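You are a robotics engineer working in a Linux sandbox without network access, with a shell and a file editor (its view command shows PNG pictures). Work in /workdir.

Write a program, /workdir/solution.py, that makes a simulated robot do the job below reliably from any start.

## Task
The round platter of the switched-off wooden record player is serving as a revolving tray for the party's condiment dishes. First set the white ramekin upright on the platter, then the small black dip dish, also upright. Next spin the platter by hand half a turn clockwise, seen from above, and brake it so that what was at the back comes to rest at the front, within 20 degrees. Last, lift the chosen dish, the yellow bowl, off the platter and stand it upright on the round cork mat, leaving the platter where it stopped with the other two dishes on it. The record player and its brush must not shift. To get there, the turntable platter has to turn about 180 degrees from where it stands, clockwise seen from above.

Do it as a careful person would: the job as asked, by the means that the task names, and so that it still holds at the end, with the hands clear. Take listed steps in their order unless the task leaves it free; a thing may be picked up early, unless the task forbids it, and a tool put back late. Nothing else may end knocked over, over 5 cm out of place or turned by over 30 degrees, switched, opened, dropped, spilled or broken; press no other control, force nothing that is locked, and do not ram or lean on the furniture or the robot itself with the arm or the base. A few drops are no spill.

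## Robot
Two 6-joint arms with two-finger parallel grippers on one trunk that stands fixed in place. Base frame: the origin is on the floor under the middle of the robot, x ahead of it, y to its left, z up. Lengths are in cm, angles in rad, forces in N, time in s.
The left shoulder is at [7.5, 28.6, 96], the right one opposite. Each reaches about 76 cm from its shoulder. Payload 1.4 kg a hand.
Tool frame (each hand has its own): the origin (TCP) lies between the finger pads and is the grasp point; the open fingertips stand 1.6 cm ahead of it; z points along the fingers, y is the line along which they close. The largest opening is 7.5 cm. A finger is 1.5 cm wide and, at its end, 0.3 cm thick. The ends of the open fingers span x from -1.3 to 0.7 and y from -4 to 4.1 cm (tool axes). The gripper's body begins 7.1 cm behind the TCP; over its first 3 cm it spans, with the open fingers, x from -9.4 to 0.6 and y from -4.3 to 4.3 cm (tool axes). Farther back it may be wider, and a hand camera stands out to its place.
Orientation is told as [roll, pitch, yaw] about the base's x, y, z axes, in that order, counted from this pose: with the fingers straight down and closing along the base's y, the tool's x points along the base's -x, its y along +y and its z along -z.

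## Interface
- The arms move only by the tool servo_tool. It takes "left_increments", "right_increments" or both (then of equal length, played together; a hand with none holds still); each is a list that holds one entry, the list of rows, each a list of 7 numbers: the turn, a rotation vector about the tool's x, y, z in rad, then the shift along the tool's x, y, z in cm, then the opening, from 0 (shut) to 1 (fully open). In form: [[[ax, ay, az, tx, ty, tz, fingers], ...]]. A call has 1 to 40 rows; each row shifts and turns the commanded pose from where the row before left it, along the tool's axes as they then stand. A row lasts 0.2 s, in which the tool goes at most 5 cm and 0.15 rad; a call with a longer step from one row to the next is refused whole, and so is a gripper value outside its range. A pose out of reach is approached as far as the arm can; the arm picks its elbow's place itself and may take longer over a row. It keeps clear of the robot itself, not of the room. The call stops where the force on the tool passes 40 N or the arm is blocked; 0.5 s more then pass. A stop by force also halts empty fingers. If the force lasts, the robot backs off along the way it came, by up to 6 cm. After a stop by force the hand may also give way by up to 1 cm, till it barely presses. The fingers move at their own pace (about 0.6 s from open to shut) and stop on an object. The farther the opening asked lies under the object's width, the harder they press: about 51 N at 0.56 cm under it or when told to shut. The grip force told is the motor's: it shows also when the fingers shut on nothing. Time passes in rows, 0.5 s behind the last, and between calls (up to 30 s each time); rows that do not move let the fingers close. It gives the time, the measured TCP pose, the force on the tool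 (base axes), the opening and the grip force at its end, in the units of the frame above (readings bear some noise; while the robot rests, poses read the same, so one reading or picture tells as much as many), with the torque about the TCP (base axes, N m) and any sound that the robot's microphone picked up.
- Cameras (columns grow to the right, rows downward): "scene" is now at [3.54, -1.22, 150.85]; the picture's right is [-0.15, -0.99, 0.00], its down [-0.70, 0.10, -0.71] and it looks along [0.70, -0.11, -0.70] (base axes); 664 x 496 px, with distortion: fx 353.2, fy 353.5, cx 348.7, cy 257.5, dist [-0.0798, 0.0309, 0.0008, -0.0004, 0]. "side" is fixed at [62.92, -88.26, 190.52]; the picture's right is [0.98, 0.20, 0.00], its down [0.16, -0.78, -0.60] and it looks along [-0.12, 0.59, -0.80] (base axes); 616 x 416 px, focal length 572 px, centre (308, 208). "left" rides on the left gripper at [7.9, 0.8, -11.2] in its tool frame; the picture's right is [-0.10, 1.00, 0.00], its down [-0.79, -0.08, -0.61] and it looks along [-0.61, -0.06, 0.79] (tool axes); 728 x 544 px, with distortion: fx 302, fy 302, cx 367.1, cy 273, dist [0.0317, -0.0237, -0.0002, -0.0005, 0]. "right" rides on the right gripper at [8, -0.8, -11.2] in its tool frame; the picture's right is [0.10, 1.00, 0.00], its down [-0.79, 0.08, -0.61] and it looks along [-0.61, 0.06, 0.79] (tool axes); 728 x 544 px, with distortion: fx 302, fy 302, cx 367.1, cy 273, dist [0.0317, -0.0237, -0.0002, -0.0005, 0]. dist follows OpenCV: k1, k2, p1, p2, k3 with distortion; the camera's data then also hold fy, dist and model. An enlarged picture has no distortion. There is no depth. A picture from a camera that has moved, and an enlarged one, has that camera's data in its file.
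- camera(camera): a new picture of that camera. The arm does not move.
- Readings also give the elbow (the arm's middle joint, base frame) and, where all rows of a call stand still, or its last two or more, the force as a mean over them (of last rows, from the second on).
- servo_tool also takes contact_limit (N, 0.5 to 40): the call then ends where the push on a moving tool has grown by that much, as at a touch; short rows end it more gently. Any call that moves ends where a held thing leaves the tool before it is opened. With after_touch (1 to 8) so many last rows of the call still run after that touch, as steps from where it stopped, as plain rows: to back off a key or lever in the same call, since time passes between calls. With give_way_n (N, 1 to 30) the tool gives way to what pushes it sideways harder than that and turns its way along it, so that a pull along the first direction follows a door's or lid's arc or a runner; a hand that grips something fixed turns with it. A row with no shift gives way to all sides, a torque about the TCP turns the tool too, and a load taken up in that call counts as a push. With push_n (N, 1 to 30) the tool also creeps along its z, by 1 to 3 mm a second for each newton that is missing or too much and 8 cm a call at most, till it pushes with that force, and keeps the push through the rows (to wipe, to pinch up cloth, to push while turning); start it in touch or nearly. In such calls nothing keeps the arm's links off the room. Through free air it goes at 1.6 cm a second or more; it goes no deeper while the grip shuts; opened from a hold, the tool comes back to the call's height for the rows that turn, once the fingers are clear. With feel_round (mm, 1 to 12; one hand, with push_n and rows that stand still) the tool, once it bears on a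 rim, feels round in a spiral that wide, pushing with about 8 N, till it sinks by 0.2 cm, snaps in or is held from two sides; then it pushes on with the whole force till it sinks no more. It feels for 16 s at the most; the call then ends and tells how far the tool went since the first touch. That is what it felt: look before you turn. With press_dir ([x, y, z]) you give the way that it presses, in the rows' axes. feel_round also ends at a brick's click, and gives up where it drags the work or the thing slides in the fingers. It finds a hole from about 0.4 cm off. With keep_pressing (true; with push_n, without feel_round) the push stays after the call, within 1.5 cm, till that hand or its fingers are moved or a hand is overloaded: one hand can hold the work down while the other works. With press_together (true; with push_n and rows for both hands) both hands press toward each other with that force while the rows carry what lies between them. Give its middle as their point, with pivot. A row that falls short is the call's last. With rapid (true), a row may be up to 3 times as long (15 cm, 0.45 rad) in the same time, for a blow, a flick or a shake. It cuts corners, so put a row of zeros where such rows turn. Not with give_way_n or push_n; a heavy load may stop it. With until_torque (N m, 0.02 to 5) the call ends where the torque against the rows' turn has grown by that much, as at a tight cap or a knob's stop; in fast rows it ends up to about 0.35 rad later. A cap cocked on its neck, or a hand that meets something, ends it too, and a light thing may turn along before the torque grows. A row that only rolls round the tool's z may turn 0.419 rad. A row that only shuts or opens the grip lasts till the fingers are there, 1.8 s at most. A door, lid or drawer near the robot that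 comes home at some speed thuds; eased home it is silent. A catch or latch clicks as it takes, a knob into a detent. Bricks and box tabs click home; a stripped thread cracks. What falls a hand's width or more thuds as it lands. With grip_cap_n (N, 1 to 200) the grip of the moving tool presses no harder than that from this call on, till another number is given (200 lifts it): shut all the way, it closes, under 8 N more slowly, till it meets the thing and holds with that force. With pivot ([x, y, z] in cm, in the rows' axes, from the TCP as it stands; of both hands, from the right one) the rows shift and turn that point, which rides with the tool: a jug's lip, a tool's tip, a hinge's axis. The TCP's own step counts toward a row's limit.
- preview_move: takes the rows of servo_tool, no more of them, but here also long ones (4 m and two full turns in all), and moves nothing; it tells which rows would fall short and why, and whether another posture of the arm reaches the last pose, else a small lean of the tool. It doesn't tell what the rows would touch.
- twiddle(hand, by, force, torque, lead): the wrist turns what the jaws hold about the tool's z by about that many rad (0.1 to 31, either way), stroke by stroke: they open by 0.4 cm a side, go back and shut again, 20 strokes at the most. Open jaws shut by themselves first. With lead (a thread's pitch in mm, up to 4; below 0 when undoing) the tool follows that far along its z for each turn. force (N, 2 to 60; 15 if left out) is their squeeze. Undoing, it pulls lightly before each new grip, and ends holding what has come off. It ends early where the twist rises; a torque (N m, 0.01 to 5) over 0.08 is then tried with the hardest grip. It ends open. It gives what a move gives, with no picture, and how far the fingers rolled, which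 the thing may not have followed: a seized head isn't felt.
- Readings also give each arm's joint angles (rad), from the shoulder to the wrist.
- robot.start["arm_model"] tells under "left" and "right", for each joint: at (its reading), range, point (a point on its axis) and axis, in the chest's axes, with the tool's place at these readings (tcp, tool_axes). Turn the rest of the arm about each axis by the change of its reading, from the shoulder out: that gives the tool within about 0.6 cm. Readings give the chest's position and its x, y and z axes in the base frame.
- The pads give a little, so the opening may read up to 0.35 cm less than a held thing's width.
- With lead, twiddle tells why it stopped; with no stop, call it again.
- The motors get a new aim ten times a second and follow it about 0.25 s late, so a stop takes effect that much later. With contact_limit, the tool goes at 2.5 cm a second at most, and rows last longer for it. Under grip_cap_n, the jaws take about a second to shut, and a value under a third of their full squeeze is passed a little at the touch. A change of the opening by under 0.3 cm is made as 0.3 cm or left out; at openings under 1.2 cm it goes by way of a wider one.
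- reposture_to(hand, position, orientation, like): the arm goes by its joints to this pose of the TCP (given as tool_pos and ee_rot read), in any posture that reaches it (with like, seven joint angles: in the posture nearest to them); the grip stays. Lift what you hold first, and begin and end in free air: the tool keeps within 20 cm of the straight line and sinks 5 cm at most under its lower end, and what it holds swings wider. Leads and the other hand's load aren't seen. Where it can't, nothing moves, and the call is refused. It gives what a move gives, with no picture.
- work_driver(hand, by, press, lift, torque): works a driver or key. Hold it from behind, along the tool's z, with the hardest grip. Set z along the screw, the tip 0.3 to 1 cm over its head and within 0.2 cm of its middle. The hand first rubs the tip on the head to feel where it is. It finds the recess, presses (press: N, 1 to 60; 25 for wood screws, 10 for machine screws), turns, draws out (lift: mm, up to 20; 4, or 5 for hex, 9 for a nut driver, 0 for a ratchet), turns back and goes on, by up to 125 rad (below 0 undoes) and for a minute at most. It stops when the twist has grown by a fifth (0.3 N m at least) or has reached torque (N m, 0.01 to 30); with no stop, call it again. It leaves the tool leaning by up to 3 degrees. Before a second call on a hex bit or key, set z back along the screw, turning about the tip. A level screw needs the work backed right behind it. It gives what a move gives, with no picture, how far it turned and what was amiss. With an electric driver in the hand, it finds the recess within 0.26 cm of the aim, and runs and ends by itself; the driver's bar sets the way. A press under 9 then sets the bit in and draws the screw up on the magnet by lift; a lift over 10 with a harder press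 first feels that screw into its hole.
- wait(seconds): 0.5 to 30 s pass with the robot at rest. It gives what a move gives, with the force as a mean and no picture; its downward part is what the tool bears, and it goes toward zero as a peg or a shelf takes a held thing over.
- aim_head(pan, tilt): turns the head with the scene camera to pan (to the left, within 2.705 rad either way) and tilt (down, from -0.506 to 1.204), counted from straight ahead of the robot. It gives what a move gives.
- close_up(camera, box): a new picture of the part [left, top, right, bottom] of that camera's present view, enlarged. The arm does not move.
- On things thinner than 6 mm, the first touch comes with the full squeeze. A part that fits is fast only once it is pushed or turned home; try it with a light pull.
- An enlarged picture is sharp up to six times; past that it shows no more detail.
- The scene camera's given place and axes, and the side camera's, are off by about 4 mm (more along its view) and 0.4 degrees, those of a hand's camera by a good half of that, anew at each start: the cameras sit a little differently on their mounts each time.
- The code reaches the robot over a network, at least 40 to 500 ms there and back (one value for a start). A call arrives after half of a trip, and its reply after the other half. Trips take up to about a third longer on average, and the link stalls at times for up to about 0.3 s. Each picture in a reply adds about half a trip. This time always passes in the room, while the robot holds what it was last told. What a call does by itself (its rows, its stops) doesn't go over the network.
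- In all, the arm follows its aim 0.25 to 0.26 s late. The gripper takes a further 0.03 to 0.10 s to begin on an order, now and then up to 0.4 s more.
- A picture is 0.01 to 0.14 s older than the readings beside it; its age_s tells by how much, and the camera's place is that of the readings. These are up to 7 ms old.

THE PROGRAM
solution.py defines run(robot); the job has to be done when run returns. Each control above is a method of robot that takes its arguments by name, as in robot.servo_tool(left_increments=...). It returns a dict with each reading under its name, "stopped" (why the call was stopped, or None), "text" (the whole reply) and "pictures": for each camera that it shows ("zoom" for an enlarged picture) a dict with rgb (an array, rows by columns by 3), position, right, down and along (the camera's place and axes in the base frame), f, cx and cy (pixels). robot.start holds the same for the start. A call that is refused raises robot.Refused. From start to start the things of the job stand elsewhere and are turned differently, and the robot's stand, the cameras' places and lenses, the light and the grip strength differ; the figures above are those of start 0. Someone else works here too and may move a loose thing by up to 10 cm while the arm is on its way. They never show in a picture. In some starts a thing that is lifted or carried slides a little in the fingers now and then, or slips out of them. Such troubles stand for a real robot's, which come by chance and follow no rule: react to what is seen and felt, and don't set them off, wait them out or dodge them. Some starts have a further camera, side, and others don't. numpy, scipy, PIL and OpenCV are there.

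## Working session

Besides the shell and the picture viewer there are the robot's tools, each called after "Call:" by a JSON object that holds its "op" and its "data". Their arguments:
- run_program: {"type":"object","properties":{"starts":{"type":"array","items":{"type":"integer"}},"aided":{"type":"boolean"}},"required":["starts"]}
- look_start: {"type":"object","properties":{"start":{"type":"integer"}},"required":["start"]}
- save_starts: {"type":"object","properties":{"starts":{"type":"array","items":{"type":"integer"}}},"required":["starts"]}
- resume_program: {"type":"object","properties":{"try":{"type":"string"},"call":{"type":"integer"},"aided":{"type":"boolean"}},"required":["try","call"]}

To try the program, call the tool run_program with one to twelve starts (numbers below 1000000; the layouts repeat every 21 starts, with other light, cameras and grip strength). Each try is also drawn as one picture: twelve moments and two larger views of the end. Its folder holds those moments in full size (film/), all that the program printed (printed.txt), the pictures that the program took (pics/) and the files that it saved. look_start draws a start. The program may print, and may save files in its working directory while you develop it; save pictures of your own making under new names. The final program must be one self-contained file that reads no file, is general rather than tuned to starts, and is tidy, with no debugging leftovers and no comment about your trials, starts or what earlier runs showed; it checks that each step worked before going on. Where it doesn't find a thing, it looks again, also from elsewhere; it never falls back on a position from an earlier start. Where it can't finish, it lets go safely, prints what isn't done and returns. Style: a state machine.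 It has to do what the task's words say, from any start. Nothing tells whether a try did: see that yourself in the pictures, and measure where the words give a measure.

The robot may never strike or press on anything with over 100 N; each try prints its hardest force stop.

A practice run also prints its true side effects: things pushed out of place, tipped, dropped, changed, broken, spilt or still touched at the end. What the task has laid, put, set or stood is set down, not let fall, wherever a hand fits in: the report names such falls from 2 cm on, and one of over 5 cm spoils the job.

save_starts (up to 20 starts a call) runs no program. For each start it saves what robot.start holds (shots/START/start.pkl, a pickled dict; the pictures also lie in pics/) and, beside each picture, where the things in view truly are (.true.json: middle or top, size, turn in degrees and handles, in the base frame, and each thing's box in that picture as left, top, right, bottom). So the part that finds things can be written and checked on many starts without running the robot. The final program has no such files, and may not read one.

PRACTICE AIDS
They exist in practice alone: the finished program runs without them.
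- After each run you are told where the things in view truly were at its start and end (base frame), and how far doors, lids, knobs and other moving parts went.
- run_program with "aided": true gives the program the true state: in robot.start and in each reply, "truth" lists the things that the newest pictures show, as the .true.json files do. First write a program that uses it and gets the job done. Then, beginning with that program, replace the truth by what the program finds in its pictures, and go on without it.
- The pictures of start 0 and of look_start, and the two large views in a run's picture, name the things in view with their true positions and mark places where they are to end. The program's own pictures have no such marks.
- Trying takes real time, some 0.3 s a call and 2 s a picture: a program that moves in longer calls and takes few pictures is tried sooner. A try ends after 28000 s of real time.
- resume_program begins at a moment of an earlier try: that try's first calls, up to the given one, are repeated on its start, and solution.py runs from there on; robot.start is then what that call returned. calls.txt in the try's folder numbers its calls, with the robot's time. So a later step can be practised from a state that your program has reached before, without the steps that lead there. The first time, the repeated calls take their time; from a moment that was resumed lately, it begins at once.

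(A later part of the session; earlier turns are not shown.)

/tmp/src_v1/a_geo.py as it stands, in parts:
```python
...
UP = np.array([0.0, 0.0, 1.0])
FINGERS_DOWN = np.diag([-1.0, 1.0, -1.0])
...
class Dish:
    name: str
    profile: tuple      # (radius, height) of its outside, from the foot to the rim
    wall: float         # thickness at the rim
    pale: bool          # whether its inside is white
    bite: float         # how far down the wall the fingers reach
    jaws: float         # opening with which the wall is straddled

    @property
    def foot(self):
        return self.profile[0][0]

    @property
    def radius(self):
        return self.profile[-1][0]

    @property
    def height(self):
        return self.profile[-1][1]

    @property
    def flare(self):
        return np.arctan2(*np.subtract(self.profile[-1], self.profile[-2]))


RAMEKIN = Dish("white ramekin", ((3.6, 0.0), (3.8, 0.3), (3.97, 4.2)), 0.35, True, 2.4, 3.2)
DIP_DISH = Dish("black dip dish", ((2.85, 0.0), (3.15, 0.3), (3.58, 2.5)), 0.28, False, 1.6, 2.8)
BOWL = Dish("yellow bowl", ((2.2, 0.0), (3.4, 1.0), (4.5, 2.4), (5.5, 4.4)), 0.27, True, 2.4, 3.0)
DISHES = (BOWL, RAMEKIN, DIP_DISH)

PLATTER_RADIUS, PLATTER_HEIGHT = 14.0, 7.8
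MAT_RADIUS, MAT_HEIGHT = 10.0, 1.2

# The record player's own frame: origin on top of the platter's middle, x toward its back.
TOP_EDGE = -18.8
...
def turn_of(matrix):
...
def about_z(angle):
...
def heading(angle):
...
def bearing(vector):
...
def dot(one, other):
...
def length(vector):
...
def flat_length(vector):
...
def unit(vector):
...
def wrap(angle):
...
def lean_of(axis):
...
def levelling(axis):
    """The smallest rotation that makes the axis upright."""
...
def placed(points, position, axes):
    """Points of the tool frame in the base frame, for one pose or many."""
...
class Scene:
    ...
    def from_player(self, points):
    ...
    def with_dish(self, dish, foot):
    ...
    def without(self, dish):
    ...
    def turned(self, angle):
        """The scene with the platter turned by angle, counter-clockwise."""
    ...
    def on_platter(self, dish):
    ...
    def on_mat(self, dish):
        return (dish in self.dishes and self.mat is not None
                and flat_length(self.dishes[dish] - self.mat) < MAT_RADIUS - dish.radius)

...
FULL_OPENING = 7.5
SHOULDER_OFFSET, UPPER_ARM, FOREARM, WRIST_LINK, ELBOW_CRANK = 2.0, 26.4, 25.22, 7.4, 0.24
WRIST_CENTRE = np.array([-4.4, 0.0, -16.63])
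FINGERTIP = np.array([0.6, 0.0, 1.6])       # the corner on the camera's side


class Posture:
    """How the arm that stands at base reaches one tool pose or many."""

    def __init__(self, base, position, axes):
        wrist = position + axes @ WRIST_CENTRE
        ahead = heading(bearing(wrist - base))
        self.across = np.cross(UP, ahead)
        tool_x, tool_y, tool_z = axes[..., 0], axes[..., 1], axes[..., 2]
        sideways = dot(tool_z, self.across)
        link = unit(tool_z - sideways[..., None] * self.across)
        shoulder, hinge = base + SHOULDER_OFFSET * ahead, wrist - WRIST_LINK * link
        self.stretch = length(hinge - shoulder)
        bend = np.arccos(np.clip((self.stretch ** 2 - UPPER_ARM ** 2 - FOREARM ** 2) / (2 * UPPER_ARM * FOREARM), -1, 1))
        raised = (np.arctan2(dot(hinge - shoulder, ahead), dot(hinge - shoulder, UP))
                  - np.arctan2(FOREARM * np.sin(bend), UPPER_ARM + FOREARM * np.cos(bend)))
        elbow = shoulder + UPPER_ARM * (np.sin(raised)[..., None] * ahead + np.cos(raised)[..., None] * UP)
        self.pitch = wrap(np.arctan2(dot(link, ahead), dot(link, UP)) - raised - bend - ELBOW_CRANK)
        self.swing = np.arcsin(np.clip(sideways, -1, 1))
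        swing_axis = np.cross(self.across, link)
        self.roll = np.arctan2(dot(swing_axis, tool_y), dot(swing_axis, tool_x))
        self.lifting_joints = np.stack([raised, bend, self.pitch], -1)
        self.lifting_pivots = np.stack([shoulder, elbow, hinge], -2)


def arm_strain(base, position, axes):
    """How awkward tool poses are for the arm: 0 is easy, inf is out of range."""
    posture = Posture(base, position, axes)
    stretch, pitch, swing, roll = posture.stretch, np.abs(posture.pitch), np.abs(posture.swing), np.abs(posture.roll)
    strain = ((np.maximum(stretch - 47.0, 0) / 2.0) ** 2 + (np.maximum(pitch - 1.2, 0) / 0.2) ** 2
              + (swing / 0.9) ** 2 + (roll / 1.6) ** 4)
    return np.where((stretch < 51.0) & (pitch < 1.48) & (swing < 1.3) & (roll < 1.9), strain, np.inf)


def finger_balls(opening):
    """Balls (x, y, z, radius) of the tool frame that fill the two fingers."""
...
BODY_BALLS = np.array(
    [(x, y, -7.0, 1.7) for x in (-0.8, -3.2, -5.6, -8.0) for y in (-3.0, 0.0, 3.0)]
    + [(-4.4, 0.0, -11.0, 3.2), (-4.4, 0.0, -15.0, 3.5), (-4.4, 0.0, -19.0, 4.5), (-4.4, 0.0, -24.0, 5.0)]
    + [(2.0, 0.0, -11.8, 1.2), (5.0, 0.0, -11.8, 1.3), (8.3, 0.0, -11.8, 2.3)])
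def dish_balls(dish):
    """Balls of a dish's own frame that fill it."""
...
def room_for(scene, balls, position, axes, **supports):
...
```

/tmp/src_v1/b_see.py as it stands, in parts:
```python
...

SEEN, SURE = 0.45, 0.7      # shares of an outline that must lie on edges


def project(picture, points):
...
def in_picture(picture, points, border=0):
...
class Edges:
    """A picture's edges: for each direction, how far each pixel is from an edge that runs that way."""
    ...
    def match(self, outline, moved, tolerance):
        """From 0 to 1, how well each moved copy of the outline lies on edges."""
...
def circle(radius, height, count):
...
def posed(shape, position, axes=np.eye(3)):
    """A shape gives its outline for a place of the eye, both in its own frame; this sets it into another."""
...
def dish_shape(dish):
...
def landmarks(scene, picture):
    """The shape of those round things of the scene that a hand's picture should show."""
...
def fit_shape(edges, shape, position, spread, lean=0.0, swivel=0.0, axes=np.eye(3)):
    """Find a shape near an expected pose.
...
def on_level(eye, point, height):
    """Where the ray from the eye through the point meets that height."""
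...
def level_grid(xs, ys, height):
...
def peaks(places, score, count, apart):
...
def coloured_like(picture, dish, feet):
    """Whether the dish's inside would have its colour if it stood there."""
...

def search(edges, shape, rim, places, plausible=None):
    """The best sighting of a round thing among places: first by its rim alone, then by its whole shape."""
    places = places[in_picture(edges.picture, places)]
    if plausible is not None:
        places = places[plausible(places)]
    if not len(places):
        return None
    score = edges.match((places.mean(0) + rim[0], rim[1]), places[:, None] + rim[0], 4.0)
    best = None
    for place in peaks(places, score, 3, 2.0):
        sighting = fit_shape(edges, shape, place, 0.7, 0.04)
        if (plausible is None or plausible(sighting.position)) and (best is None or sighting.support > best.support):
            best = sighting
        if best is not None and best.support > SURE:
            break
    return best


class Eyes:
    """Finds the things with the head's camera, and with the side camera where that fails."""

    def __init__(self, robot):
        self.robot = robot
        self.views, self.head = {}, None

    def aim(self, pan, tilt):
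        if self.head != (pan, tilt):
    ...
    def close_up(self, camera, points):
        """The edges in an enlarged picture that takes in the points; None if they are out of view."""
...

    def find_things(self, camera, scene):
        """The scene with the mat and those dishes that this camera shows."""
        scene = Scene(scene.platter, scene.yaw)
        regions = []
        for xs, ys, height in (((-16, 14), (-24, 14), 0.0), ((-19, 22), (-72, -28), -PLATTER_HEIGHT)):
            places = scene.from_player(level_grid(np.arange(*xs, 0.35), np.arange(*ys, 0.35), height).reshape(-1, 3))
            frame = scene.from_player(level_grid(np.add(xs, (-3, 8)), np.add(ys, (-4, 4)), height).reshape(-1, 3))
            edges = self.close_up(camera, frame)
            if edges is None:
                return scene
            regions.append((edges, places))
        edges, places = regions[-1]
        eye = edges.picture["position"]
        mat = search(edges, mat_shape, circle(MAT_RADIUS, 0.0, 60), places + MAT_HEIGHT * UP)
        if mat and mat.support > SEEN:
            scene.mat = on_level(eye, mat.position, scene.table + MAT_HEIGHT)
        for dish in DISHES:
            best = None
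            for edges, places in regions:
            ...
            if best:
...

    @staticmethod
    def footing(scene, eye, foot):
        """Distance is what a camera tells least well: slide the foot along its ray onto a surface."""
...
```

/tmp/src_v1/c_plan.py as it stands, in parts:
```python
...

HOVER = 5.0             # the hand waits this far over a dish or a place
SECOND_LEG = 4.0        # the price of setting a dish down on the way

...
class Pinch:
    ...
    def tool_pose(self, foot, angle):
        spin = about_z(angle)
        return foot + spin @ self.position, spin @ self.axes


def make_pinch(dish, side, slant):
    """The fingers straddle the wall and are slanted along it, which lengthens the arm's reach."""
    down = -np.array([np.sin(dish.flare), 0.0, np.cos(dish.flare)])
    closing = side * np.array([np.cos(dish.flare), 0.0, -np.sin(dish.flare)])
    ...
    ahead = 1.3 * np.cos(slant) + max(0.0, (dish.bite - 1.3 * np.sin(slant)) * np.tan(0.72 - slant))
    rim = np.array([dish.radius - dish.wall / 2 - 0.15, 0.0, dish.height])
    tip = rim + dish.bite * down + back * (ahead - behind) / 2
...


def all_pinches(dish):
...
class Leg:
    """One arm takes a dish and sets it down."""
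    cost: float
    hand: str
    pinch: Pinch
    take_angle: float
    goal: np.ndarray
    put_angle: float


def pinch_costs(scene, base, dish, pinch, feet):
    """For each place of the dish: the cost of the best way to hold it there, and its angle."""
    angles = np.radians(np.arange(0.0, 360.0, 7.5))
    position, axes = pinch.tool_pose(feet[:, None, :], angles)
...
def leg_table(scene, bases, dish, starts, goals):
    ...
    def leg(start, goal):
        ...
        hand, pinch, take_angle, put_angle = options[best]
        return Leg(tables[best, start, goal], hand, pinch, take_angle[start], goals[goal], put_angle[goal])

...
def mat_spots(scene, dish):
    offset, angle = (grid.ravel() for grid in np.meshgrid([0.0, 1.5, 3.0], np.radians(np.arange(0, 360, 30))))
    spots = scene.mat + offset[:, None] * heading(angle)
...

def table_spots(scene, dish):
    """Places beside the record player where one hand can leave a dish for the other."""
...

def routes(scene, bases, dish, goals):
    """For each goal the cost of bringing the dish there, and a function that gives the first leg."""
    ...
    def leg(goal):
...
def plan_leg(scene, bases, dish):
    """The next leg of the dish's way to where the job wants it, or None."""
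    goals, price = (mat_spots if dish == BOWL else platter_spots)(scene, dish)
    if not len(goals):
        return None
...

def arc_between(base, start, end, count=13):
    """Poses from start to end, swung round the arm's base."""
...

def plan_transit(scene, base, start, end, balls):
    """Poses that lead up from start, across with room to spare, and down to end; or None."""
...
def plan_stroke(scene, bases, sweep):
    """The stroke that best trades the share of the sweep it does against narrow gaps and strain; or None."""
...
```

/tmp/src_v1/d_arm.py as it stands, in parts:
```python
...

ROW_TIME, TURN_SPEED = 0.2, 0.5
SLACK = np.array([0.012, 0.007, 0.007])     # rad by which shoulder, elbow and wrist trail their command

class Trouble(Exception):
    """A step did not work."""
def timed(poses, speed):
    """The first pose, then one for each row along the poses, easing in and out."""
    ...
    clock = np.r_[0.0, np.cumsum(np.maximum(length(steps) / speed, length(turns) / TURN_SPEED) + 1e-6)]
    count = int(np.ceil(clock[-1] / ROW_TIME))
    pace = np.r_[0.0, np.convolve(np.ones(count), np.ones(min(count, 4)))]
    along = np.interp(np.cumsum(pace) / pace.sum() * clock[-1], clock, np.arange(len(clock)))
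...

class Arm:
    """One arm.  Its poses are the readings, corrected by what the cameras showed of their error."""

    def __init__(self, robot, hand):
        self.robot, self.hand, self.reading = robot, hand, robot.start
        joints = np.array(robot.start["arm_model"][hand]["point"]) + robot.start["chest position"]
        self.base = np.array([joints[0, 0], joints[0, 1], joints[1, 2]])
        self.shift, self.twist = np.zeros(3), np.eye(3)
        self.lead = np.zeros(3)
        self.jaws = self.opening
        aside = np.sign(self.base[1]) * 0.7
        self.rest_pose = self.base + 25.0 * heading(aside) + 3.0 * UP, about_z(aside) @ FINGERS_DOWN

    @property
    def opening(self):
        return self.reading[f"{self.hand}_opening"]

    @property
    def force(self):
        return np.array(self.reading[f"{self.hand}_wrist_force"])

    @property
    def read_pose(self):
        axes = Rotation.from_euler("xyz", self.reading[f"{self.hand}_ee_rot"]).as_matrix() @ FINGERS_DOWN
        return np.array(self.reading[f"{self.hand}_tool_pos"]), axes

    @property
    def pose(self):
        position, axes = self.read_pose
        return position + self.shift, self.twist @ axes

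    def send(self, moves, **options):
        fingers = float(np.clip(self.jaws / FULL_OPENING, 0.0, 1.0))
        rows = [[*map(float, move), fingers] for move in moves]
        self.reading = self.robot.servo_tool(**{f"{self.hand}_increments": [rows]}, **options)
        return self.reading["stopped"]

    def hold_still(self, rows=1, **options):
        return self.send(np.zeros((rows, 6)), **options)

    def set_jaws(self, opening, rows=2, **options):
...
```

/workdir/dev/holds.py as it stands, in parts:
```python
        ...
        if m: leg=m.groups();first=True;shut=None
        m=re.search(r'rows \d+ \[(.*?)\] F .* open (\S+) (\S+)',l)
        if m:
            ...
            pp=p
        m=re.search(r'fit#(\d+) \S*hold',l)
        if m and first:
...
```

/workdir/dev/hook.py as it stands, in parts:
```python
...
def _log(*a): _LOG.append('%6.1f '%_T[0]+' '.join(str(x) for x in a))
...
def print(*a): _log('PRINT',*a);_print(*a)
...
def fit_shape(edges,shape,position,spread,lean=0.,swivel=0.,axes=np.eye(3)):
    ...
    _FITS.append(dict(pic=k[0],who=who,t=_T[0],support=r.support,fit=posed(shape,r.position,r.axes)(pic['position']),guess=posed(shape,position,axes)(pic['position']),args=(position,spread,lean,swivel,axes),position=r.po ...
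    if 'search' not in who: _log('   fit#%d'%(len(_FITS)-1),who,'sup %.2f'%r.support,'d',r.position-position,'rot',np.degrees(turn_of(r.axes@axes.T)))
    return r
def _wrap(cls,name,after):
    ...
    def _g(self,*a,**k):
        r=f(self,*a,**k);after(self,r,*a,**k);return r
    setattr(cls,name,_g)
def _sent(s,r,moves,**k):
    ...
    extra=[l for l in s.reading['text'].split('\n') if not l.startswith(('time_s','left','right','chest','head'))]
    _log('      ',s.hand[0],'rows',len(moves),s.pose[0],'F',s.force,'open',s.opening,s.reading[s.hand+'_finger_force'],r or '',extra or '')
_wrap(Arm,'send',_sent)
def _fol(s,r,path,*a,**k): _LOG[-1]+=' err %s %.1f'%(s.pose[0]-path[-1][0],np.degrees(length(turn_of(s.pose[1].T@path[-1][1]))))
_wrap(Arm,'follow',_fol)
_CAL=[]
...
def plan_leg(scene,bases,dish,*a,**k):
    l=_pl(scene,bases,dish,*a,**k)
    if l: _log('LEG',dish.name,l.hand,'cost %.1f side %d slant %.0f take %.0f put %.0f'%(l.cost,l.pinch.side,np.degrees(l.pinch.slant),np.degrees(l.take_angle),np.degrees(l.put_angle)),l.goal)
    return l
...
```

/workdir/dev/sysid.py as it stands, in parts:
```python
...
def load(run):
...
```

```bash
cd /workdir && python3 - <<'EOF'
import re
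s=open('src/a_geo.py').read()
a=s.index('    pale: bool ');b=s.index('    @property\n    def foot')
s=s[:a]+'''    pale: bool          # whether its inside is white
    weight: float       # roughly, in N
    flare: float        # by which the wall, and the fingers on it, lean outward
    inset: float        # of the middle between the fingers from the rim's outside
    bite: float         # how far down the wall the fingers reach
    jaws: float         # opening with which the wall is straddled

'''+s[b:]
a=s.index('\n    @property\n    def flare');b=s.index('DISHES = ')
s=s[:a]+'''

RAMEKIN = Dish("white ramekin", ((3.6, 0.0), (3.8, 0.3), (3.97, 4.2)),
               wall=0.35, pale=True, weight=1.3, flare=0.06, inset=0.36, bite=2.4, jaws=3.2)
DIP_DISH = Dish("black dip dish", ((2.85, 0.0), (3.15, 0.3), (3.58, 2.5)),
                wall=0.28, pale=False, weight=0.8, flare=0.21, inset=0.32, bite=1.6, jaws=2.8)
BOWL = Dish("yellow bowl", ((2.2, 0.0), (3.4, 1.0), (4.5, 2.4), (5.5, 4.4)),
            wall=0.27, pale=True, weight=1.8, flare=0.52, inset=0.52, bite=2.4, jaws=3.0)
'''+s[b:]
a=s.index('class Posture:');b=s.index('    strain = (')
s=s[:a]+'''def joint_angles(base, position, axes):
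    """Yaw, shoulder, elbow, and the wrist's pitch, swing and roll of the arm at base, for tool poses."""
    wrist = position + axes @ WRIST_CENTRE
    yaw = bearing(wrist - base)
    ahead, across = heading(yaw), heading(yaw + np.pi / 2)
    tool_x, tool_y, tool_z = np.moveaxis(axes, -1, 0)
    sideways = dot(tool_z, across)
    link = unit(tool_z - sideways[..., None] * across)
    span = wrist - WRIST_LINK * link - base - SHOULDER_OFFSET * ahead
    elbow = np.arccos(np.clip((dot(span, span) - UPPER_ARM ** 2 - FOREARM ** 2) / (2 * UPPER_ARM * FOREARM), -1, 0.99))
    shoulder = (np.arctan2(dot(span, ahead), dot(span, UP))
                - np.arctan2(FOREARM * np.sin(elbow), UPPER_ARM + FOREARM * np.cos(elbow)))
    pitch = wrap(np.arctan2(dot(link, ahead), dot(link, UP)) - shoulder - elbow - ELBOW_CRANK)
    swing_axis = np.cross(across, link)
    roll = np.arctan2(dot(swing_axis, tool_y), dot(swing_axis, tool_x))
    return np.stack([yaw, shoulder, elbow, pitch, np.arcsin(np.clip(sideways, -1, 1)), roll], -1)


def tool_pose(base, angles):
    """The inverse of joint_angles."""
    _, shoulder, elbow, pitch, swing, roll = np.moveaxis(angles[..., None], -2, 0)
    ahead, across = heading(angles[..., 0]), heading(angles[..., 0] + np.pi / 2)
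    upper, fore, link = (np.sin(angle) * ahead + np.cos(angle) * UP
                         for angle in np.cumsum([shoulder, elbow, pitch + ELBOW_CRANK], 0))
    wrist = base + SHOULDER_OFFSET * ahead + UPPER_ARM * upper + FOREARM * fore + WRIST_LINK * link
    tool_z, swing_axis = np.cos(swing) * link + np.sin(swing) * across, np.cross(across, link)
    tool_x = np.cos(roll) * swing_axis - np.sin(roll) * np.cross(tool_z, swing_axis)
    axes = np.stack([tool_x, np.cross(tool_z, tool_x), tool_z], -1)
    return wrist - axes @ WRIST_CENTRE, axes


def arm_strain(base, position, axes):
    """How awkward tool poses are for the arm: 0 is easy, inf is out of range."""
    _, _, elbow, pitch, swing, roll = np.moveaxis(np.abs(joint_angles(base, position, axes)), -1, 0)
    stretch = np.sqrt(UPPER_ARM ** 2 + FOREARM ** 2 + 2 * UPPER_ARM * FOREARM * np.cos(elbow))
'''+s[b:]
open('src/a_geo.py','w').write(s)

s=open('src/c_plan.py').read()
s=s.replace("HOVER = 5.0             # the hand waits this far over a dish or a place\n","")
s=s.replace("dish.radius - dish.wall / 2 - 0.15, 0.0","dish.radius - dish.inset, 0.0")
s=s.replace('''        return foot + spin @ self.position, spin @ self.axes
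''','''        return foot + spin @ self.position, spin @ self.axes

    def bite(self, dish):
        """How far under the rim the fingers reach."""
        return dish.height - placed(FINGER_CORNERS, self.position, self.axes)[:, 2].min()
''')
s=s.replace('''    cost: float
    hand: str
    pinch: Pinch
    take_angle''','''    hand: str
    pinch: Pinch
    start: np.ndarray
    take_angle''')
s=s.replace("Leg(tables[best, start, goal], hand, pinch, take_angle[start]","Leg(hand, pinch, starts[start], take_angle[start]")
s=s.replace("np.meshgrid([0.0, 1.5, 3.0], np","np.meshgrid([0.0, 1.5, 3.0, 4.2], np")
s=s.replace('''def routes(scene''','''def goal_spots(scene, dish):
    return (mat_spots if dish == BOWL else platter_spots)(scene, dish)


def routes(scene''')
s=s.replace("    goals, price = (mat_spots if dish == BOWL else platter_spots)(scene, dish)\n    if not","    goals, price = goal_spots(scene, dish)\n    if not")
s=s.replace('''def arc_between(''','''def redirect(scene, base, dish, leg):
    """The leg with a new goal, for a dish in the hand: where it belongs, else on the table, else where it was."""
    for spots, price in (goal_spots(scene, dish), table_spots(scene, dish)):
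        cost, angles = pinch_costs(scene, base, dish, leg.pinch, spots)
        if np.isfinite(cost).any():
            best = np.argmin(cost + price)
            return replace(leg, goal=spots[best], put_angle=angles[best])
    return leg.undone()


def arc_between(''')
s=s.replace('''    put_angle: float

''','''    put_angle: float

    def undone(self):
        return replace(self, goal=self.start, put_angle=self.take_angle)

''',1)
s=s.replace('''def plan_transit(''','''def raised_clear(scene, position, axes, balls, room):
    """The pose, raised till the balls have that much room, by 6 cm at most."""
    places = position + np.arange(0.0, 6.5, 0.5)[:, None] * UP
    return places[np.argmax(np.minimum(room_for(scene, balls, places, axes), room))], axes


def plan_transit(''')
open('src/c_plan.py','w').write(s)

s=open('src/a_geo.py').read()
s=s.replace("FINGERTIP = np.array([0.6, 0.0, 1.6])       # the corner on the camera's side\n","FINGER_CORNERS = np.array([[0.6, 0.0, 1.6], [-0.7, 0.0, 1.6]])\nFINGERTIP = FINGER_CORNERS[0]               # the corner on the camera's side\n")
s=s.replace("< MAT_RADIUS - dish.radius)","< MAT_RADIUS - dish.foot - 2.5)")
open('src/a_geo.py','w').write(s)

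s=open('src/d_arm.py').read()
a=s.index('ROW_TIME, TURN');b=s.index('class Trouble')
s=s[:a]+'''ROW_TIME, MOST_ROWS, TURN_SPEED = 0.2, 40, 0.45
STIFFNESS = np.array([8000.0, 8000.0, 8000.0, 1000.0, 1000.0, 1000.0])     # of the joints, N cm per rad
SLACK = np.array([0.003, 0.0025, 0.006, 0.0055, 0.004, 0.004])              # rad by which friction holds them back
SLACK_PER_CM = np.array([0.0, 0.0002, 0.0, 0.0, 0.0, 0.0])                  # more for each cm of reach


'''+s[b:]
a=s.index('class Arm:')
s=s[:a]+'''class Arm:
    """One arm.

    Its poses are the readings, corrected by what the cameras showed of their error.  Its joints are
    soft, so each is commanded beyond its aim: by its slack in the way in which it moves, and by what
    it gives under the load.
    """

    def __init__(self, robot, hand):
        self.robot, self.hand, self.reading = robot, hand, robot.start
        joints = np.array(robot.start["arm_model"][hand]["point"]) + robot.start["chest position"]
        self.base = np.array([joints[0, 0], joints[0, 1], joints[1, 2]])
        self.shift, self.twist = np.zeros(3), np.eye(3)
        self.lead = np.zeros(6)     # from -1 to 1: the share of each joint's slack that is taken up
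        self.load = 0.0             # N that the hand bears; under 0 it presses down
        self.jaws = self.opening
        aside = np.sign(self.base[1]) * 0.7
        self.rest_pose = self.base + 25.0 * heading(aside) + 3.0 * UP, about_z(aside) @ FINGERS_DOWN

    @property
    def opening(self):
        return self.reading[f"{self.hand}_opening"]

    @property
    def gripping(self):
        return self.jaws == 0.0 and self.opening > 0.08

    @property
    def balls(self):
        return np.vstack([finger_balls(max(self.jaws, self.opening)), BODY_BALLS])

    @property
    def read_pose(self):
        axes = Rotation.from_euler("xyz", self.reading[f"{self.hand}_ee_rot"]).as_matrix() @ FINGERS_DOWN
        return np.array(self.reading[f"{self.hand}_tool_pos"]), axes

    @property
    def pose(self):
        position, axes = self.read_pose
        return position + self.shift, self.twist @ axes

    def levers(self, angles):
        """How far the tool rises for each rad of each joint."""
        moved = tool_pose(self.base, angles[..., None, :] + 1e-4 * np.eye(6))[0][..., 2]
        return (moved - tool_pose(self.base, angles)[0][..., 2:]) / 1e-4

    def send(self, moves):
        fingers = float(np.clip(self.jaws / FULL_OPENING, 0.0, 1.0))
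        rows = [[*map(float, move), fingers] for move in moves]
        self.reading = self.robot.servo_tool(**{f"{self.hand}_increments": [rows]})
        if self.reading["stopped"]:
            self.lead, self.load = np.zeros(6), 0.0
            raise Trouble(self.reading["stopped"])

    def drive(self, angles, leads, loads):
        """One row for each step along the joint angles, leads and loads; their first are the present ones."""
        levers = self.levers(angles)
        beyond = leads * (SLACK + SLACK_PER_CM * np.abs(levers)) + loads[:, None] * levers / STIFFNESS
        position, axes = tool_pose(self.base, angles + beyond)
        backward = np.swapaxes(axes[:-1], 1, 2)
        moves = np.c_[turn_of(backward @ axes[1:]), (backward @ np.diff(position, axis=0)[..., None])[..., 0]]
        self.lead, self.load = leads[-1], loads[-1]
        for first in range(0, len(moves), MOST_ROWS):
            self.send(moves[first:first + MOST_ROWS])

    def hold_still(self, rows):
        self.send(np.zeros((rows, 6)))

    def set_jaws(self, opening):
        self.jaws = opening
        self.hold_still(2)

    def move(self, path, speed=14.0):
        """Go through the poses of path."""
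        position, axes = timed([self.pose, *path], speed)
        angles = joint_angles(self.base, position - self.shift, self.twist.T @ axes)
        leads = [self.lead]
        for change in np.diff(angles, axis=0):
            leads.append(np.clip(leads[-1] + np.clip(change / 0.0015, -1, 1), -1, 1))
        self.drive(np.vstack([angles[0], angles]), np.vstack([leads, leads[-1]]), np.full(len(leads) + 1, self.load))

    def settle(self, position, axes, speed, tolerance):
        """Go straight to a pose, and make up for what is left over."""
        for _ in range(3):
            at, frame = self.pose
            if length(position - at) < tolerance and length(turn_of(frame.T @ axes)) < 0.035:
                return
            self.move([(position, axes)], speed)
        if length(position - self.pose[0]) > tolerance + 1.2:
            raise Trouble(f"the {self.hand} hand does not get to its place")

    def travel(self, scene, end, balls, speed=15.0):
        path = plan_transit(scene, self.base, self.pose, end, balls)
        if path is None:
            raise Trouble(f"no free way for the {self.hand} arm")
        self.move(path, speed)

    def rise(self, height):
        position, axes = self.pose
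        self.move([(position + height * UP, axes)], 6.0)

    def bear(self, load, rows=2):
        """Pull up or press down with that force, which drags nothing aside.  Gives how far the hand rose."""
        before = self.read_pose
        angles = joint_angles(self.base, *before)
        levers = self.levers(angles)
        lead = np.clip(self.lead + np.sign(load - self.load) * levers / 3.0, -1, 1)
        self.drive(angles, np.linspace(self.lead, lead, rows + 1), np.linspace(self.load, load, rows + 1))
        risen = self.read_pose[0][2] - before[0][2]
        self.load -= risen / np.sum(levers ** 2 / STIFFNESS)
        return risen

    def relax(self):
        """Neither pull nor press."""
        self.drive(joint_angles(self.base, *self.read_pose), np.linspace(self.lead, 0.0, 3), np.linspace(self.load, 0.0, 3))

    def lift_off(self, weight):
        """Take up a weight, which may be none, and leave the surface."""
        risen = self.bear(weight + 1.2, 4)
        for _ in range(4):
            if risen > 0.8:
                self.load = weight
                return
            risen += self.bear(self.load + 0.7)
        raise Trouble(f"the {self.hand} hand does not come up")

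    def touch_down(self, position, axes, push):
        """Sink onto what should be met at that pose, till the hand presses on it with push."""
        weight = self.load
        for _ in range(16):
            self.bear(max(self.load - 1.2, -push - 0.3))
            height = self.pose[0][2]
            if self.load < -push:
                return
            if height < position[2] - 3.0:
                break
            if self.load > weight - 0.35:
                self.load = weight
                self.move([(np.r_[position[:2], height], axes)], 3.0)
        raise Trouble(f"nothing was felt under the {self.hand} hand")

    def look(self):
        return Edges(self.robot.camera(camera=self.hand)["pictures"][self.hand])

    def calibrate(self, edges, shape, spread, lean, swivel=0.0, least=SEEN):
        """Learn the readings' error from where the hand's picture shows a shape of the scene."""
        believed, read = self.pose[0], self.read_pose[0]
        sighting = fit_shape(edges, posed(shape, -believed), read, spread, lean, swivel, self.twist.T)
        shift = believed + (read - sighting.position) @ sighting.axes - read
        if sighting.support < least or length(shift) > 4.0:
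            return False
        self.shift, self.twist = shift, sighting.axes.T
        return True


'''
s=s.replace("    count = int(np.ceil(clock[-1] / ROW_TIME))\n","    count = max(int(np.ceil(clock[-1] / ROW_TIME)), 2)\n")
open('src/d_arm.py','w').write(s)

s=open('src/b_see.py').read()
a=s.index('def search(');b=s.index('class Eyes')
s=s[:a]+'''def search(edges, shape, rim, places, plausible, last_seen):
    """Sightings of a round thing, the likeliest first: where it was, then where its rim alone fits best."""
    if last_seen is not None and flat_length(places - last_seen).min() < 1.0:
        yield fit_shape(edges, shape, last_seen, 0.5, 0.03)
    places = places[in_picture(edges.picture, places)]
    places = places[plausible(places)]
    if len(places):
        score = edges.match((places.mean(0) + rim[0], rim[1]), places[:, None] + rim[0], 4.0)
        for (spread, lean), place in product(((0.7, 0.04), (1.2, 0.17)), peaks(places, score, 3, 2.0)):
            yield fit_shape(edges, shape, place, spread, lean)


def best_of(sightings, least):
    """The first sure sighting, else the best with at least that support, else None."""
    best = None
    for sighting in sightings:
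        if sighting.support > SURE:
            return sighting
        if sighting.support > (best.support + 0.05 if best else least):
            best = sighting
    return best


'''+s[b:]
a=s.index('    def find_things(');b=s.index('    @staticmethod')
s=s[:a]+'''    def regions(self, camera, scene):
        """Close-ups of the table beside the record player and of the player, each with the places in it."""
        for xs, ys, height in (((-19, 22), (-72, -28), -PLATTER_HEIGHT), ((-16, 14), (-24, 14), 0.0)):
            places = scene.from_player(level_grid(np.arange(*xs, 0.35), np.arange(*ys, 0.35), height).reshape(-1, 3))
            frame = scene.from_player(level_grid(np.add(xs, (-3, 8)), np.add(ys, (-4, 4)), height).reshape(-1, 3))
            yield self.close_up(camera, frame), places

    def find_things(self, camera, known, dishes, least):
        """The scene with the mat and those of the dishes that this camera shows."""
        scene = Scene(known.platter, known.yaw)
        table, player = self.regions(camera, known)
        if table[0] is None or player[0] is None:
            return scene
        eye = table[0].picture["position"]
        mat = best_of(search(table[0], mat_shape, circle(MAT_RADIUS, 0.0, 60), table[1] + MAT_HEIGHT * UP,
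                             lambda places: np.ones(len(places), bool), known.mat), SEEN)
        if mat:
            scene.mat = on_level(eye, mat.position, scene.table + MAT_HEIGHT)
        for dish in dishes:
            regions = (player, table) if known.on_platter(dish) or dish == BOWL else (table, player)
            found = best_of(self.sightings(dish, regions, scene.dishes, known.dishes.get(dish)), least)
            if found:
                upright = lean_of(found.axes[:, 2]) < UPRIGHT
                scene.dishes[dish] = self.footing(scene, eye, found.position) if upright else found.position
                scene.leans[dish] = UP if upright else found.axes[:, 2]
        return scene

    @staticmethod
    def sightings(dish, regions, others, last_seen):
        for edges, places in regions:
            def plausible(feet):
                apart = [flat_length(feet - foot) > other.radius for other, foot in others.items()]
                return np.all([coloured_like(edges.picture, dish, feet), *apart], axis=0)
            rim = circle(dish.radius - 0.1, dish.height, 40)
            for sighting in search(edges, dish_shape(dish), rim, places, plausible, last_seen):
                if plausible(sighting.position):
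                    yield sighting

'''+s[b:]
s=s.replace("SEEN, SURE = 0.45, 0.7      # shares of an outline that must lie on edges\n","SEEN, SURE = 0.45, 0.7      # shares of an outline that must lie on edges\nUPRIGHT = 0.14              # rad by which a standing dish may seem to lean\n")
open('src/b_see.py','w').write(s)
EOF
cat > src/e_job.py <<'EOF'
# ---------------------------------------------------------------- the job

HALF_TURN = np.radians(-178.0)
TURN_TOLERANCE, DRIFT_TOLERANCE = np.radians(5.0), np.radians(13.0)     # while spinning, and afterwards
FINGER_PUSH = 2.2                                                       # N on the platter
MOST_TROUBLES, MOST_ROUNDS = 10, 30


class State(Enum):
    FIND_PLAYER = auto()
    SURVEY = auto()
    CHOOSE = auto()
    APPROACH = auto()
    GRASP = auto()
    LIFT = auto()
    CARRY = auto()
    SET_DOWN = auto()
    LET_GO = auto()
    TOUCH_PLATTER = auto()
    SPIN = auto()
    BRAKE = auto()
    WITHDRAW = auto()
    RECOVER = auto()
    REPORT = auto()
    DONE = auto()


class Job:
    """The state machine: each state is the method of its name, which gives the next state."""

    def __init__(self, robot):
        self.robot, self.eyes = robot, Eyes(robot)
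        self.arms = {hand: Arm(robot, hand) for hand in ("left", "right")}
        self.bases = {hand: arm.base for hand, arm in self.arms.items()}
        self.scene = self.surveyed = None   # as it is believed to be now, and as the last survey showed it
        self.platter_angle = 0.0            # counter-clockwise, from the start to the last survey
        self.expected_turn = 0.0            # since the last survey
        self.spun = False
        self.arm = None                     # the one that is out
        self.dish = self.leg = self.stroke = None
        self.hold = None                    # the Pinch with which the dish is held now
        self.troubles = self.rounds = 0

    def run(self):
        state = State.FIND_PLAYER
        while state is not State.DONE:
            try:
                state = getattr(self, state.name.lower())()
            except (Trouble, self.robot.Refused) as trouble:
                print(f"{state.name}: {trouble}")
                self.troubles += 1
                state = State.RECOVER if self.troubles < MOST_TROUBLES + 4 else State.REPORT

    # -- looking

    def viewpoints(self, pan):
        """Aims the head in turn at pan and beside it, and gives the name of each camera to try."""
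        for aside, tilt in ((0.0, 0.88), (-0.45, 0.8), (0.45, 0.95)):
            self.eyes.aim(pan + aside, tilt)
            yield "scene"
        if "side" in self.robot.start["pictures"]:
            yield "side"

    def find_player(self):
        for arm in self.arms.values():
            arm.move([arm.rest_pose])
        for camera in self.viewpoints(0.0):
            self.scene = self.surveyed = self.eyes.find_player(camera)
            if self.scene:
                return State.SURVEY
        return State.REPORT

    @property
    def pan(self):
        return bearing(self.scene.from_player([0.0, -25.0, 0.0]))

    def survey(self):
        scene = Scene(self.scene.platter, self.scene.yaw)
        for camera in self.viewpoints(self.pan):
            seen = self.eyes.find_things(camera, self.scene, DISHES, SEEN)
            scene = replace(scene, mat=seen.mat if scene.mat is None else scene.mat,
                            dishes={**seen.dishes, **scene.dishes}, leans={**seen.leans, **scene.leans})
            if scene.mat is not None and len(scene.dishes) == len(DISHES):
                break
        self.platter_angle += platter_turn(self.surveyed, scene, self.expected_turn)
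        self.scene, self.surveyed, self.expected_turn = scene, scene, 0.0
        return State.CHOOSE

    def something_moved(self):
        """Look past the arm; take note of things that were moved while it was on its way."""
        scene = self.scene
        standing = [dish for dish in DISHES if dish in scene.dishes]
        seen = self.eyes.find_things(next(self.viewpoints(self.pan)), scene, standing, 0.6)
        moved = {dish: foot for dish, foot in seen.dishes.items() if flat_length(foot - scene.dishes[dish]) > 1.0}
        mat_moved = seen.mat is not None and scene.mat is not None and flat_length(seen.mat - scene.mat) > 1.0
        self.scene = replace(scene, dishes={**scene.dishes, **moved}, mat=seen.mat if mat_moved else scene.mat)
        return mat_moved or bool(moved)

    def served(self, dish):
        there = self.surveyed.on_mat if dish == BOWL else self.surveyed.on_platter
        return there(dish) and lean_of(self.surveyed.leans[dish]) < UPRIGHT

    def choose(self):
        self.rounds += 1
        if self.troubles >= MOST_TROUBLES or self.rounds > MOST_ROUNDS:
            return State.REPORT
        self.dish = next((dish for dish in (RAMEKIN, DIP_DISH, BOWL) if not self.served(dish)), None)
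        if self.dish in (BOWL, None):
            self.spun = abs(HALF_TURN - self.platter_angle) < (DRIFT_TOLERANCE if self.spun else TURN_TOLERANCE)
            if not self.spun:
                return State.TOUCH_PLATTER
        if self.dish is None:
            return State.REPORT
        if self.dish not in self.scene.dishes:
            raise Trouble(f"the {self.dish.name} is not to be seen standing anywhere")
        if self.dish == BOWL and self.scene.mat is None:
            raise Trouble("the cork mat is not to be seen")
        self.leg = plan_leg(self.scene, self.bases, self.dish)
        if self.leg is None:
            raise Trouble(f"no hand can take the {self.dish.name} and bring it on")
        return State.APPROACH

    # -- moving a dish

    def take_pose(self):
        """The tool's pose on the dish's wall, and the way along the wall out of the dish."""
        frame = levelling(self.scene.leans[self.dish]).T @ about_z(self.leg.take_angle)
        pinch = self.leg.pinch
        return self.leg.start + frame @ pinch.position, frame @ pinch.axes, frame @ pinch.outward

    def approach(self):
        arm = self.arm = self.arms[self.leg.hand]
        dish = self.dish
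        position, axes, outward = self.take_pose()
        arm.jaws = dish.jaws
        hover = position + 3.0 * outward + 3.0 * UP - 2.5 * axes[:, 2]
        arm.travel(self.scene, raised_clear(self.scene, hover, axes, arm.balls, 3.5), arm.balls)
        if self.something_moved():
            print(f"Something was moved on the way to the {dish.name}.")
            return State.WITHDRAW
        shape = posed(dish_shape(dish), self.leg.start, levelling(self.scene.leans[dish]).T)
        if not arm.calibrate(arm.look(), shape, 1.5, 0.06):
            raise Trouble(f"the {dish.name} is not where it was")
        arm.settle(position + (dish.bite + 1.3) * outward, axes, 7.0, 0.5)
        if not arm.calibrate(arm.look(), shape, 0.4, 0.02):
            raise Trouble(f"the {dish.name} is not under the fingers")
        return State.GRASP

    def grasp(self):
        arm, dish = self.arm, self.dish
        position, axes, outward = self.take_pose()
        self.surveyed = self.surveyed.without(dish)
        arm.move([(position + (dish.bite + 0.3) * outward, axes), (position, axes)], 3.0)
        arm.settle(position, axes, 3.0, 0.35)
        arm.set_jaws(0.0)
        if not arm.gripping or arm.opening > 1.6:
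            raise Trouble(f"the fingers did not shut on the wall of the {dish.name}")
        self.hold, self.scene = self.leg.pinch, self.scene.without(dish)
        return State.LIFT

    def lift(self):
        arm = self.arm
        position, axes = self.hold.tool_pose(self.leg.start, self.leg.take_angle)
        arm.lift_off(self.dish.weight)
        arm.move([(position + 2.8 * UP, axes)], 4.0)
        if self.held_well(arm.look()):
            return State.CARRY
        print(f"The {self.dish.name} has slid in the fingers; it is set down and taken anew.")
        self.leg = self.leg.undone()
        return State.SET_DOWN

    def held_well(self, edges):
        """See how the dish lies in the fingers now."""
        arm, dish, hold = self.arm, self.dish, self.hold
        if not arm.gripping:
            raise Trouble(f"the {dish.name} is no longer in the fingers")
        position, axes = arm.read_pose
        frame, shape = axes @ hold.axes.T, posed(dish_shape(dish), -hold.position)
        found = best_of((fit_shape(edges, shape, position - slid * UP, 0.5, lean, axes=frame)
                         for slid, lean in ((0.0, 0.08), (1.0, 0.12), (2.0, 0.12), (1.0, 0.3))), SEEN)
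        if found is None:
            return False
        self.hold = replace(hold, position=hold.position + (position - found.position) @ found.axes,
                            axes=found.axes.T @ axes)
        return self.hold.bite(dish) > 0.9 and lean_of(arm.twist @ found.axes[:, 2]) < 0.22

    def load_balls(self):
        balls = dish_balls(self.dish)
        balls[:, :3] = (balls[:, :3] - self.hold.position) @ self.hold.axes
        return np.vstack([balls, self.arm.balls])

    def carry(self):
        arm = self.arm
        for _ in range(3):
            position, axes = self.hold.tool_pose(self.leg.goal, self.leg.put_angle)
            arm.travel(self.scene, (position + 3.8 * UP, axes), self.load_balls(), 11.0)
            if not self.something_moved():
                edges = arm.look()
                self.held_well(edges)
                arm.calibrate(edges, landmarks(self.scene, edges.picture), 1.0, 0.04, 0.04, 0.3)
                return State.SET_DOWN
            print(f"Something was moved while the {self.dish.name} was carried.")
            self.leg = redirect(self.scene, arm.base, self.dish, self.leg)
        raise Trouble("things do not stay where they are")

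    def set_down(self):
        arm = self.arm
        position, axes = self.hold.tool_pose(self.leg.goal, self.leg.put_angle)
        height = arm.pose[0][2] - position[2]
        if height > 0.5:
            arm.move([(position + 0.7 * height * UP, axes), (position + 0.35 * UP, axes)], 3.0)
        arm.touch_down(position, axes, 0.4)
        return State.LET_GO

    def let_go(self):
        arm, dish, hold = self.arm, self.dish, self.hold
        arm.relax()
        position, axes = arm.pose
        frame = axes @ hold.axes.T
        self.hold, self.scene = None, self.scene.with_dish(dish, position - frame @ hold.position)
        arm.set_jaws(dish.jaws - 0.4)
        clear = position + (dish.bite + 0.5) * frame @ hold.outward
        arm.move([(clear, axes), (clear + 3.0 * UP, axes)], 4.0)
        return State.WITHDRAW

    # -- turning the platter

    def touch_platter(self):
        self.stroke = plan_stroke(self.scene, self.bases, HALF_TURN - self.platter_angle)
        if self.stroke is None:
            raise Trouble("no free place on the platter for a fingertip")
        arm = self.arm = self.arms[self.stroke.hand]
        position, axes = self.stroke.poses(self.scene, arm.base)[0]
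        arm.jaws = 0.0
        arm.travel(self.scene, (position + 7.5 * UP, axes), arm.balls)
        edges = arm.look()
        if not arm.calibrate(edges, landmarks(self.scene, edges.picture), 1.3, 0.06, 0.05, 0.3):
            raise Trouble("the hand does not see the platter as expected")
        arm.move([(position + 5.0 * UP, axes), (position + 0.4 * UP, axes)], 4.0)
        arm.touch_down(position, axes, FINGER_PUSH)
        if arm.pose[0][2] > position[2] + 1.5:
            raise Trouble("the fingertip met something above the platter")
        return State.SPIN

    def spin(self):
        arm, scene = self.arm, self.scene
        position, axes = arm.pose
        spoke = position + axes @ FINGERTIP - scene.platter
        poses = replace(self.stroke, radius=flat_length(spoke), start=bearing(spoke)).poses(scene, arm.base)
        self.expected_turn = self.stroke.sweep
        arm.move([(at + spoke * UP, frame) for at, frame in poses[1:]], 4.5)
        self.scene = scene.turned(self.stroke.sweep)
        return State.BRAKE

    def brake(self):
        """The fingertip stays on the platter till that is at rest, then leaves it straight up."""
        self.arm.hold_still(3)
        self.arm.lift_off(0.0)
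        self.arm.rise(6.0)
        return State.WITHDRAW

    # -- ending a step

    def withdraw(self):
        self.arm.travel(self.scene, self.arm.rest_pose, self.arm.balls)
        self.arm = None
        return State.SURVEY

    def recover(self):
        """Put back what the hand holds, or free the empty hand."""
        arm = self.arm
        if arm is None:
            return State.SURVEY if self.scene else State.FIND_PLAYER
        arm.hold_still(1)
        if self.hold is not None and arm.gripping:
            self.leg = self.leg.undone()
            arm.lift_off(self.dish.weight)
            return State.CARRY
        if arm.gripping:
            arm.set_jaws(min(arm.opening + 1.5, FULL_OPENING))
        self.hold = None
        arm.lift_off(0.0)
        arm.rise(np.clip(self.scene.platter[2] + 10.0 - arm.pose[0][2], 1.0, 6.0))
        return State.WITHDRAW

    def report(self):
        if self.scene is None:
            print("Not done: the record player was not found, and nothing was moved.")
            return State.DONE
        degrees = -np.degrees(self.platter_angle)
        checks = [(self.served(RAMEKIN), "the ramekin does not stand on the platter"),
                  (self.served(DIP_DISH), "the dip dish does not stand on the platter"),
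                  (abs(degrees - 180.0) < 20.0, f"the platter has turned {degrees:.0f} of 180 degrees"),
                  (self.served(BOWL), "the yellow bowl does not stand on the cork mat"),
                  (self.arm is None, "a hand is not clear")]
        missing = [text for good, text in checks if not good]
        print(f"Not done: {'; '.join(missing)}." if missing else f"Done; the platter has turned {degrees:.0f} degrees.")
        return State.DONE


def platter_turn(before, after, expected):
    """How far the platter turned between two surveys, by the dishes that rode on it.

    A dish that someone has moved would mislead, so the turn counts that agrees best with the
    others and with what was expected.
    """
    turns = []
    for dish in DISHES:
        if before.on_platter(dish) and after.on_platter(dish):
            old, new = before.dishes[dish] - before.platter, after.dishes[dish] - after.platter
            if abs(flat_length(new) - flat_length(old)) < 0.8 and flat_length(new) > 3.0:
                turns.append(expected + wrap(bearing(new) - bearing(old) - expected))
    turns = np.array(turns)
    agreeing = np.abs(turns[:, None] - turns) < 0.09
    trusted = (agreeing.sum(1) > 1) | ((np.abs(turns - expected) < 0.35) & (agreeing.sum() == len(turns)))
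    return float(np.mean(turns[trusted])) if trusted.any() else expected


def run(robot):
    Job(robot).run()
EOF
python3 - <<'EOF'
s=open('/workdir/dev/hook.py').read()
s=s.replace("""        r=f(self,*a,**k);after(self,r,*a,**k);return r
""","""        try: r=f(self,*a,**k)
        except Trouble:
            if name=='send': after(self,'STOP',*a,**k)
            raise
        after(self,r,*a,**k);return r
""")
s=s.replace("_wrap(Arm,'follow',_fol)","_wrap(Arm,'move',_fol)\ndef _bear(s,r,load,*a): _LOG[-1]+=' bear %.2f rose %.2f load %.2f'%(load,r,s.load)\n_wrap(Arm,'bear',_bear)\n_wrap(Job,'held_well',lambda s,r,e:_log('   HOLD',r,'bite %.2f'%s.hold.bite(s.dish)))")
s=s.replace("'cost %.1f side %d slant %.0f take %.0f put %.0f'%(l.cost,","'cost 0 side %d slant %.0f take %.0f put %.0f'%(")
s=s.replace("s.pose[0],'F',s.force,'open'","s.pose[0],'Fz',s.force[2],'open'").replace("r or '',extra or ''","extra or ''")
s=s.replace("if 'search' not in who:","if 'search' not in who and 'find_player' not in who:")
open('/workdir/dev/hook.py','w').write(s)
s=open('/workdir/dev/holds.py').read()
s=s.replace(r"\] F .* open",r"\] F.* open").replace(r"\S*hold'",r"\S*held'")
open('/workdir/dev/holds.py','w').write(s)
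EOF
sh build.sh && python3 - <<'EOF'
exec(open('/workdir/dev/lib.py').read())
b=np.array([6,-30,96.]);q=np.array([[.3,.8,1.1,.2,.3,-.7],[.1,.5,1.3,-.4,-.3,1.7]])
print(joint_angles(b,*tool_pose(b,q))-q, joint_angles(b,*tool_pose(b,q[0]))-q[0])
print(platter_turn(Scene(b,0),Scene(b,0),.3))
for d in DISHES: print([round(p.bite(d),2) for p in all_pinches(d)[:8]])
EOF
```

```text
[[ 0.  0.  0.  0. -0.  0.]
 [ 0. -0.  0.  0.  0.  0.]] [ 0.  0.  0.  0. -0.  0.]
0.3
[np.float64(2.08), np.float64(2.08), np.float64(2.08), np.float64(2.08), np.float64(2.08), np.float64(2.08), np.float64(2.08), np.float64(2.08)]
[np.float64(2.4), np.float64(2.4), np.float64(2.4), np.float64(2.4), np.float64(2.4), np.float64(2.4), np.float64(2.4), np.float64(2.4)]
[np.float64(1.56), np.float64(1.56), np.float64(1.56), np.float64(1.56), np.float64(1.56), np.float64(1.56), np.float64(1.56), np.float64(1.56)]
```

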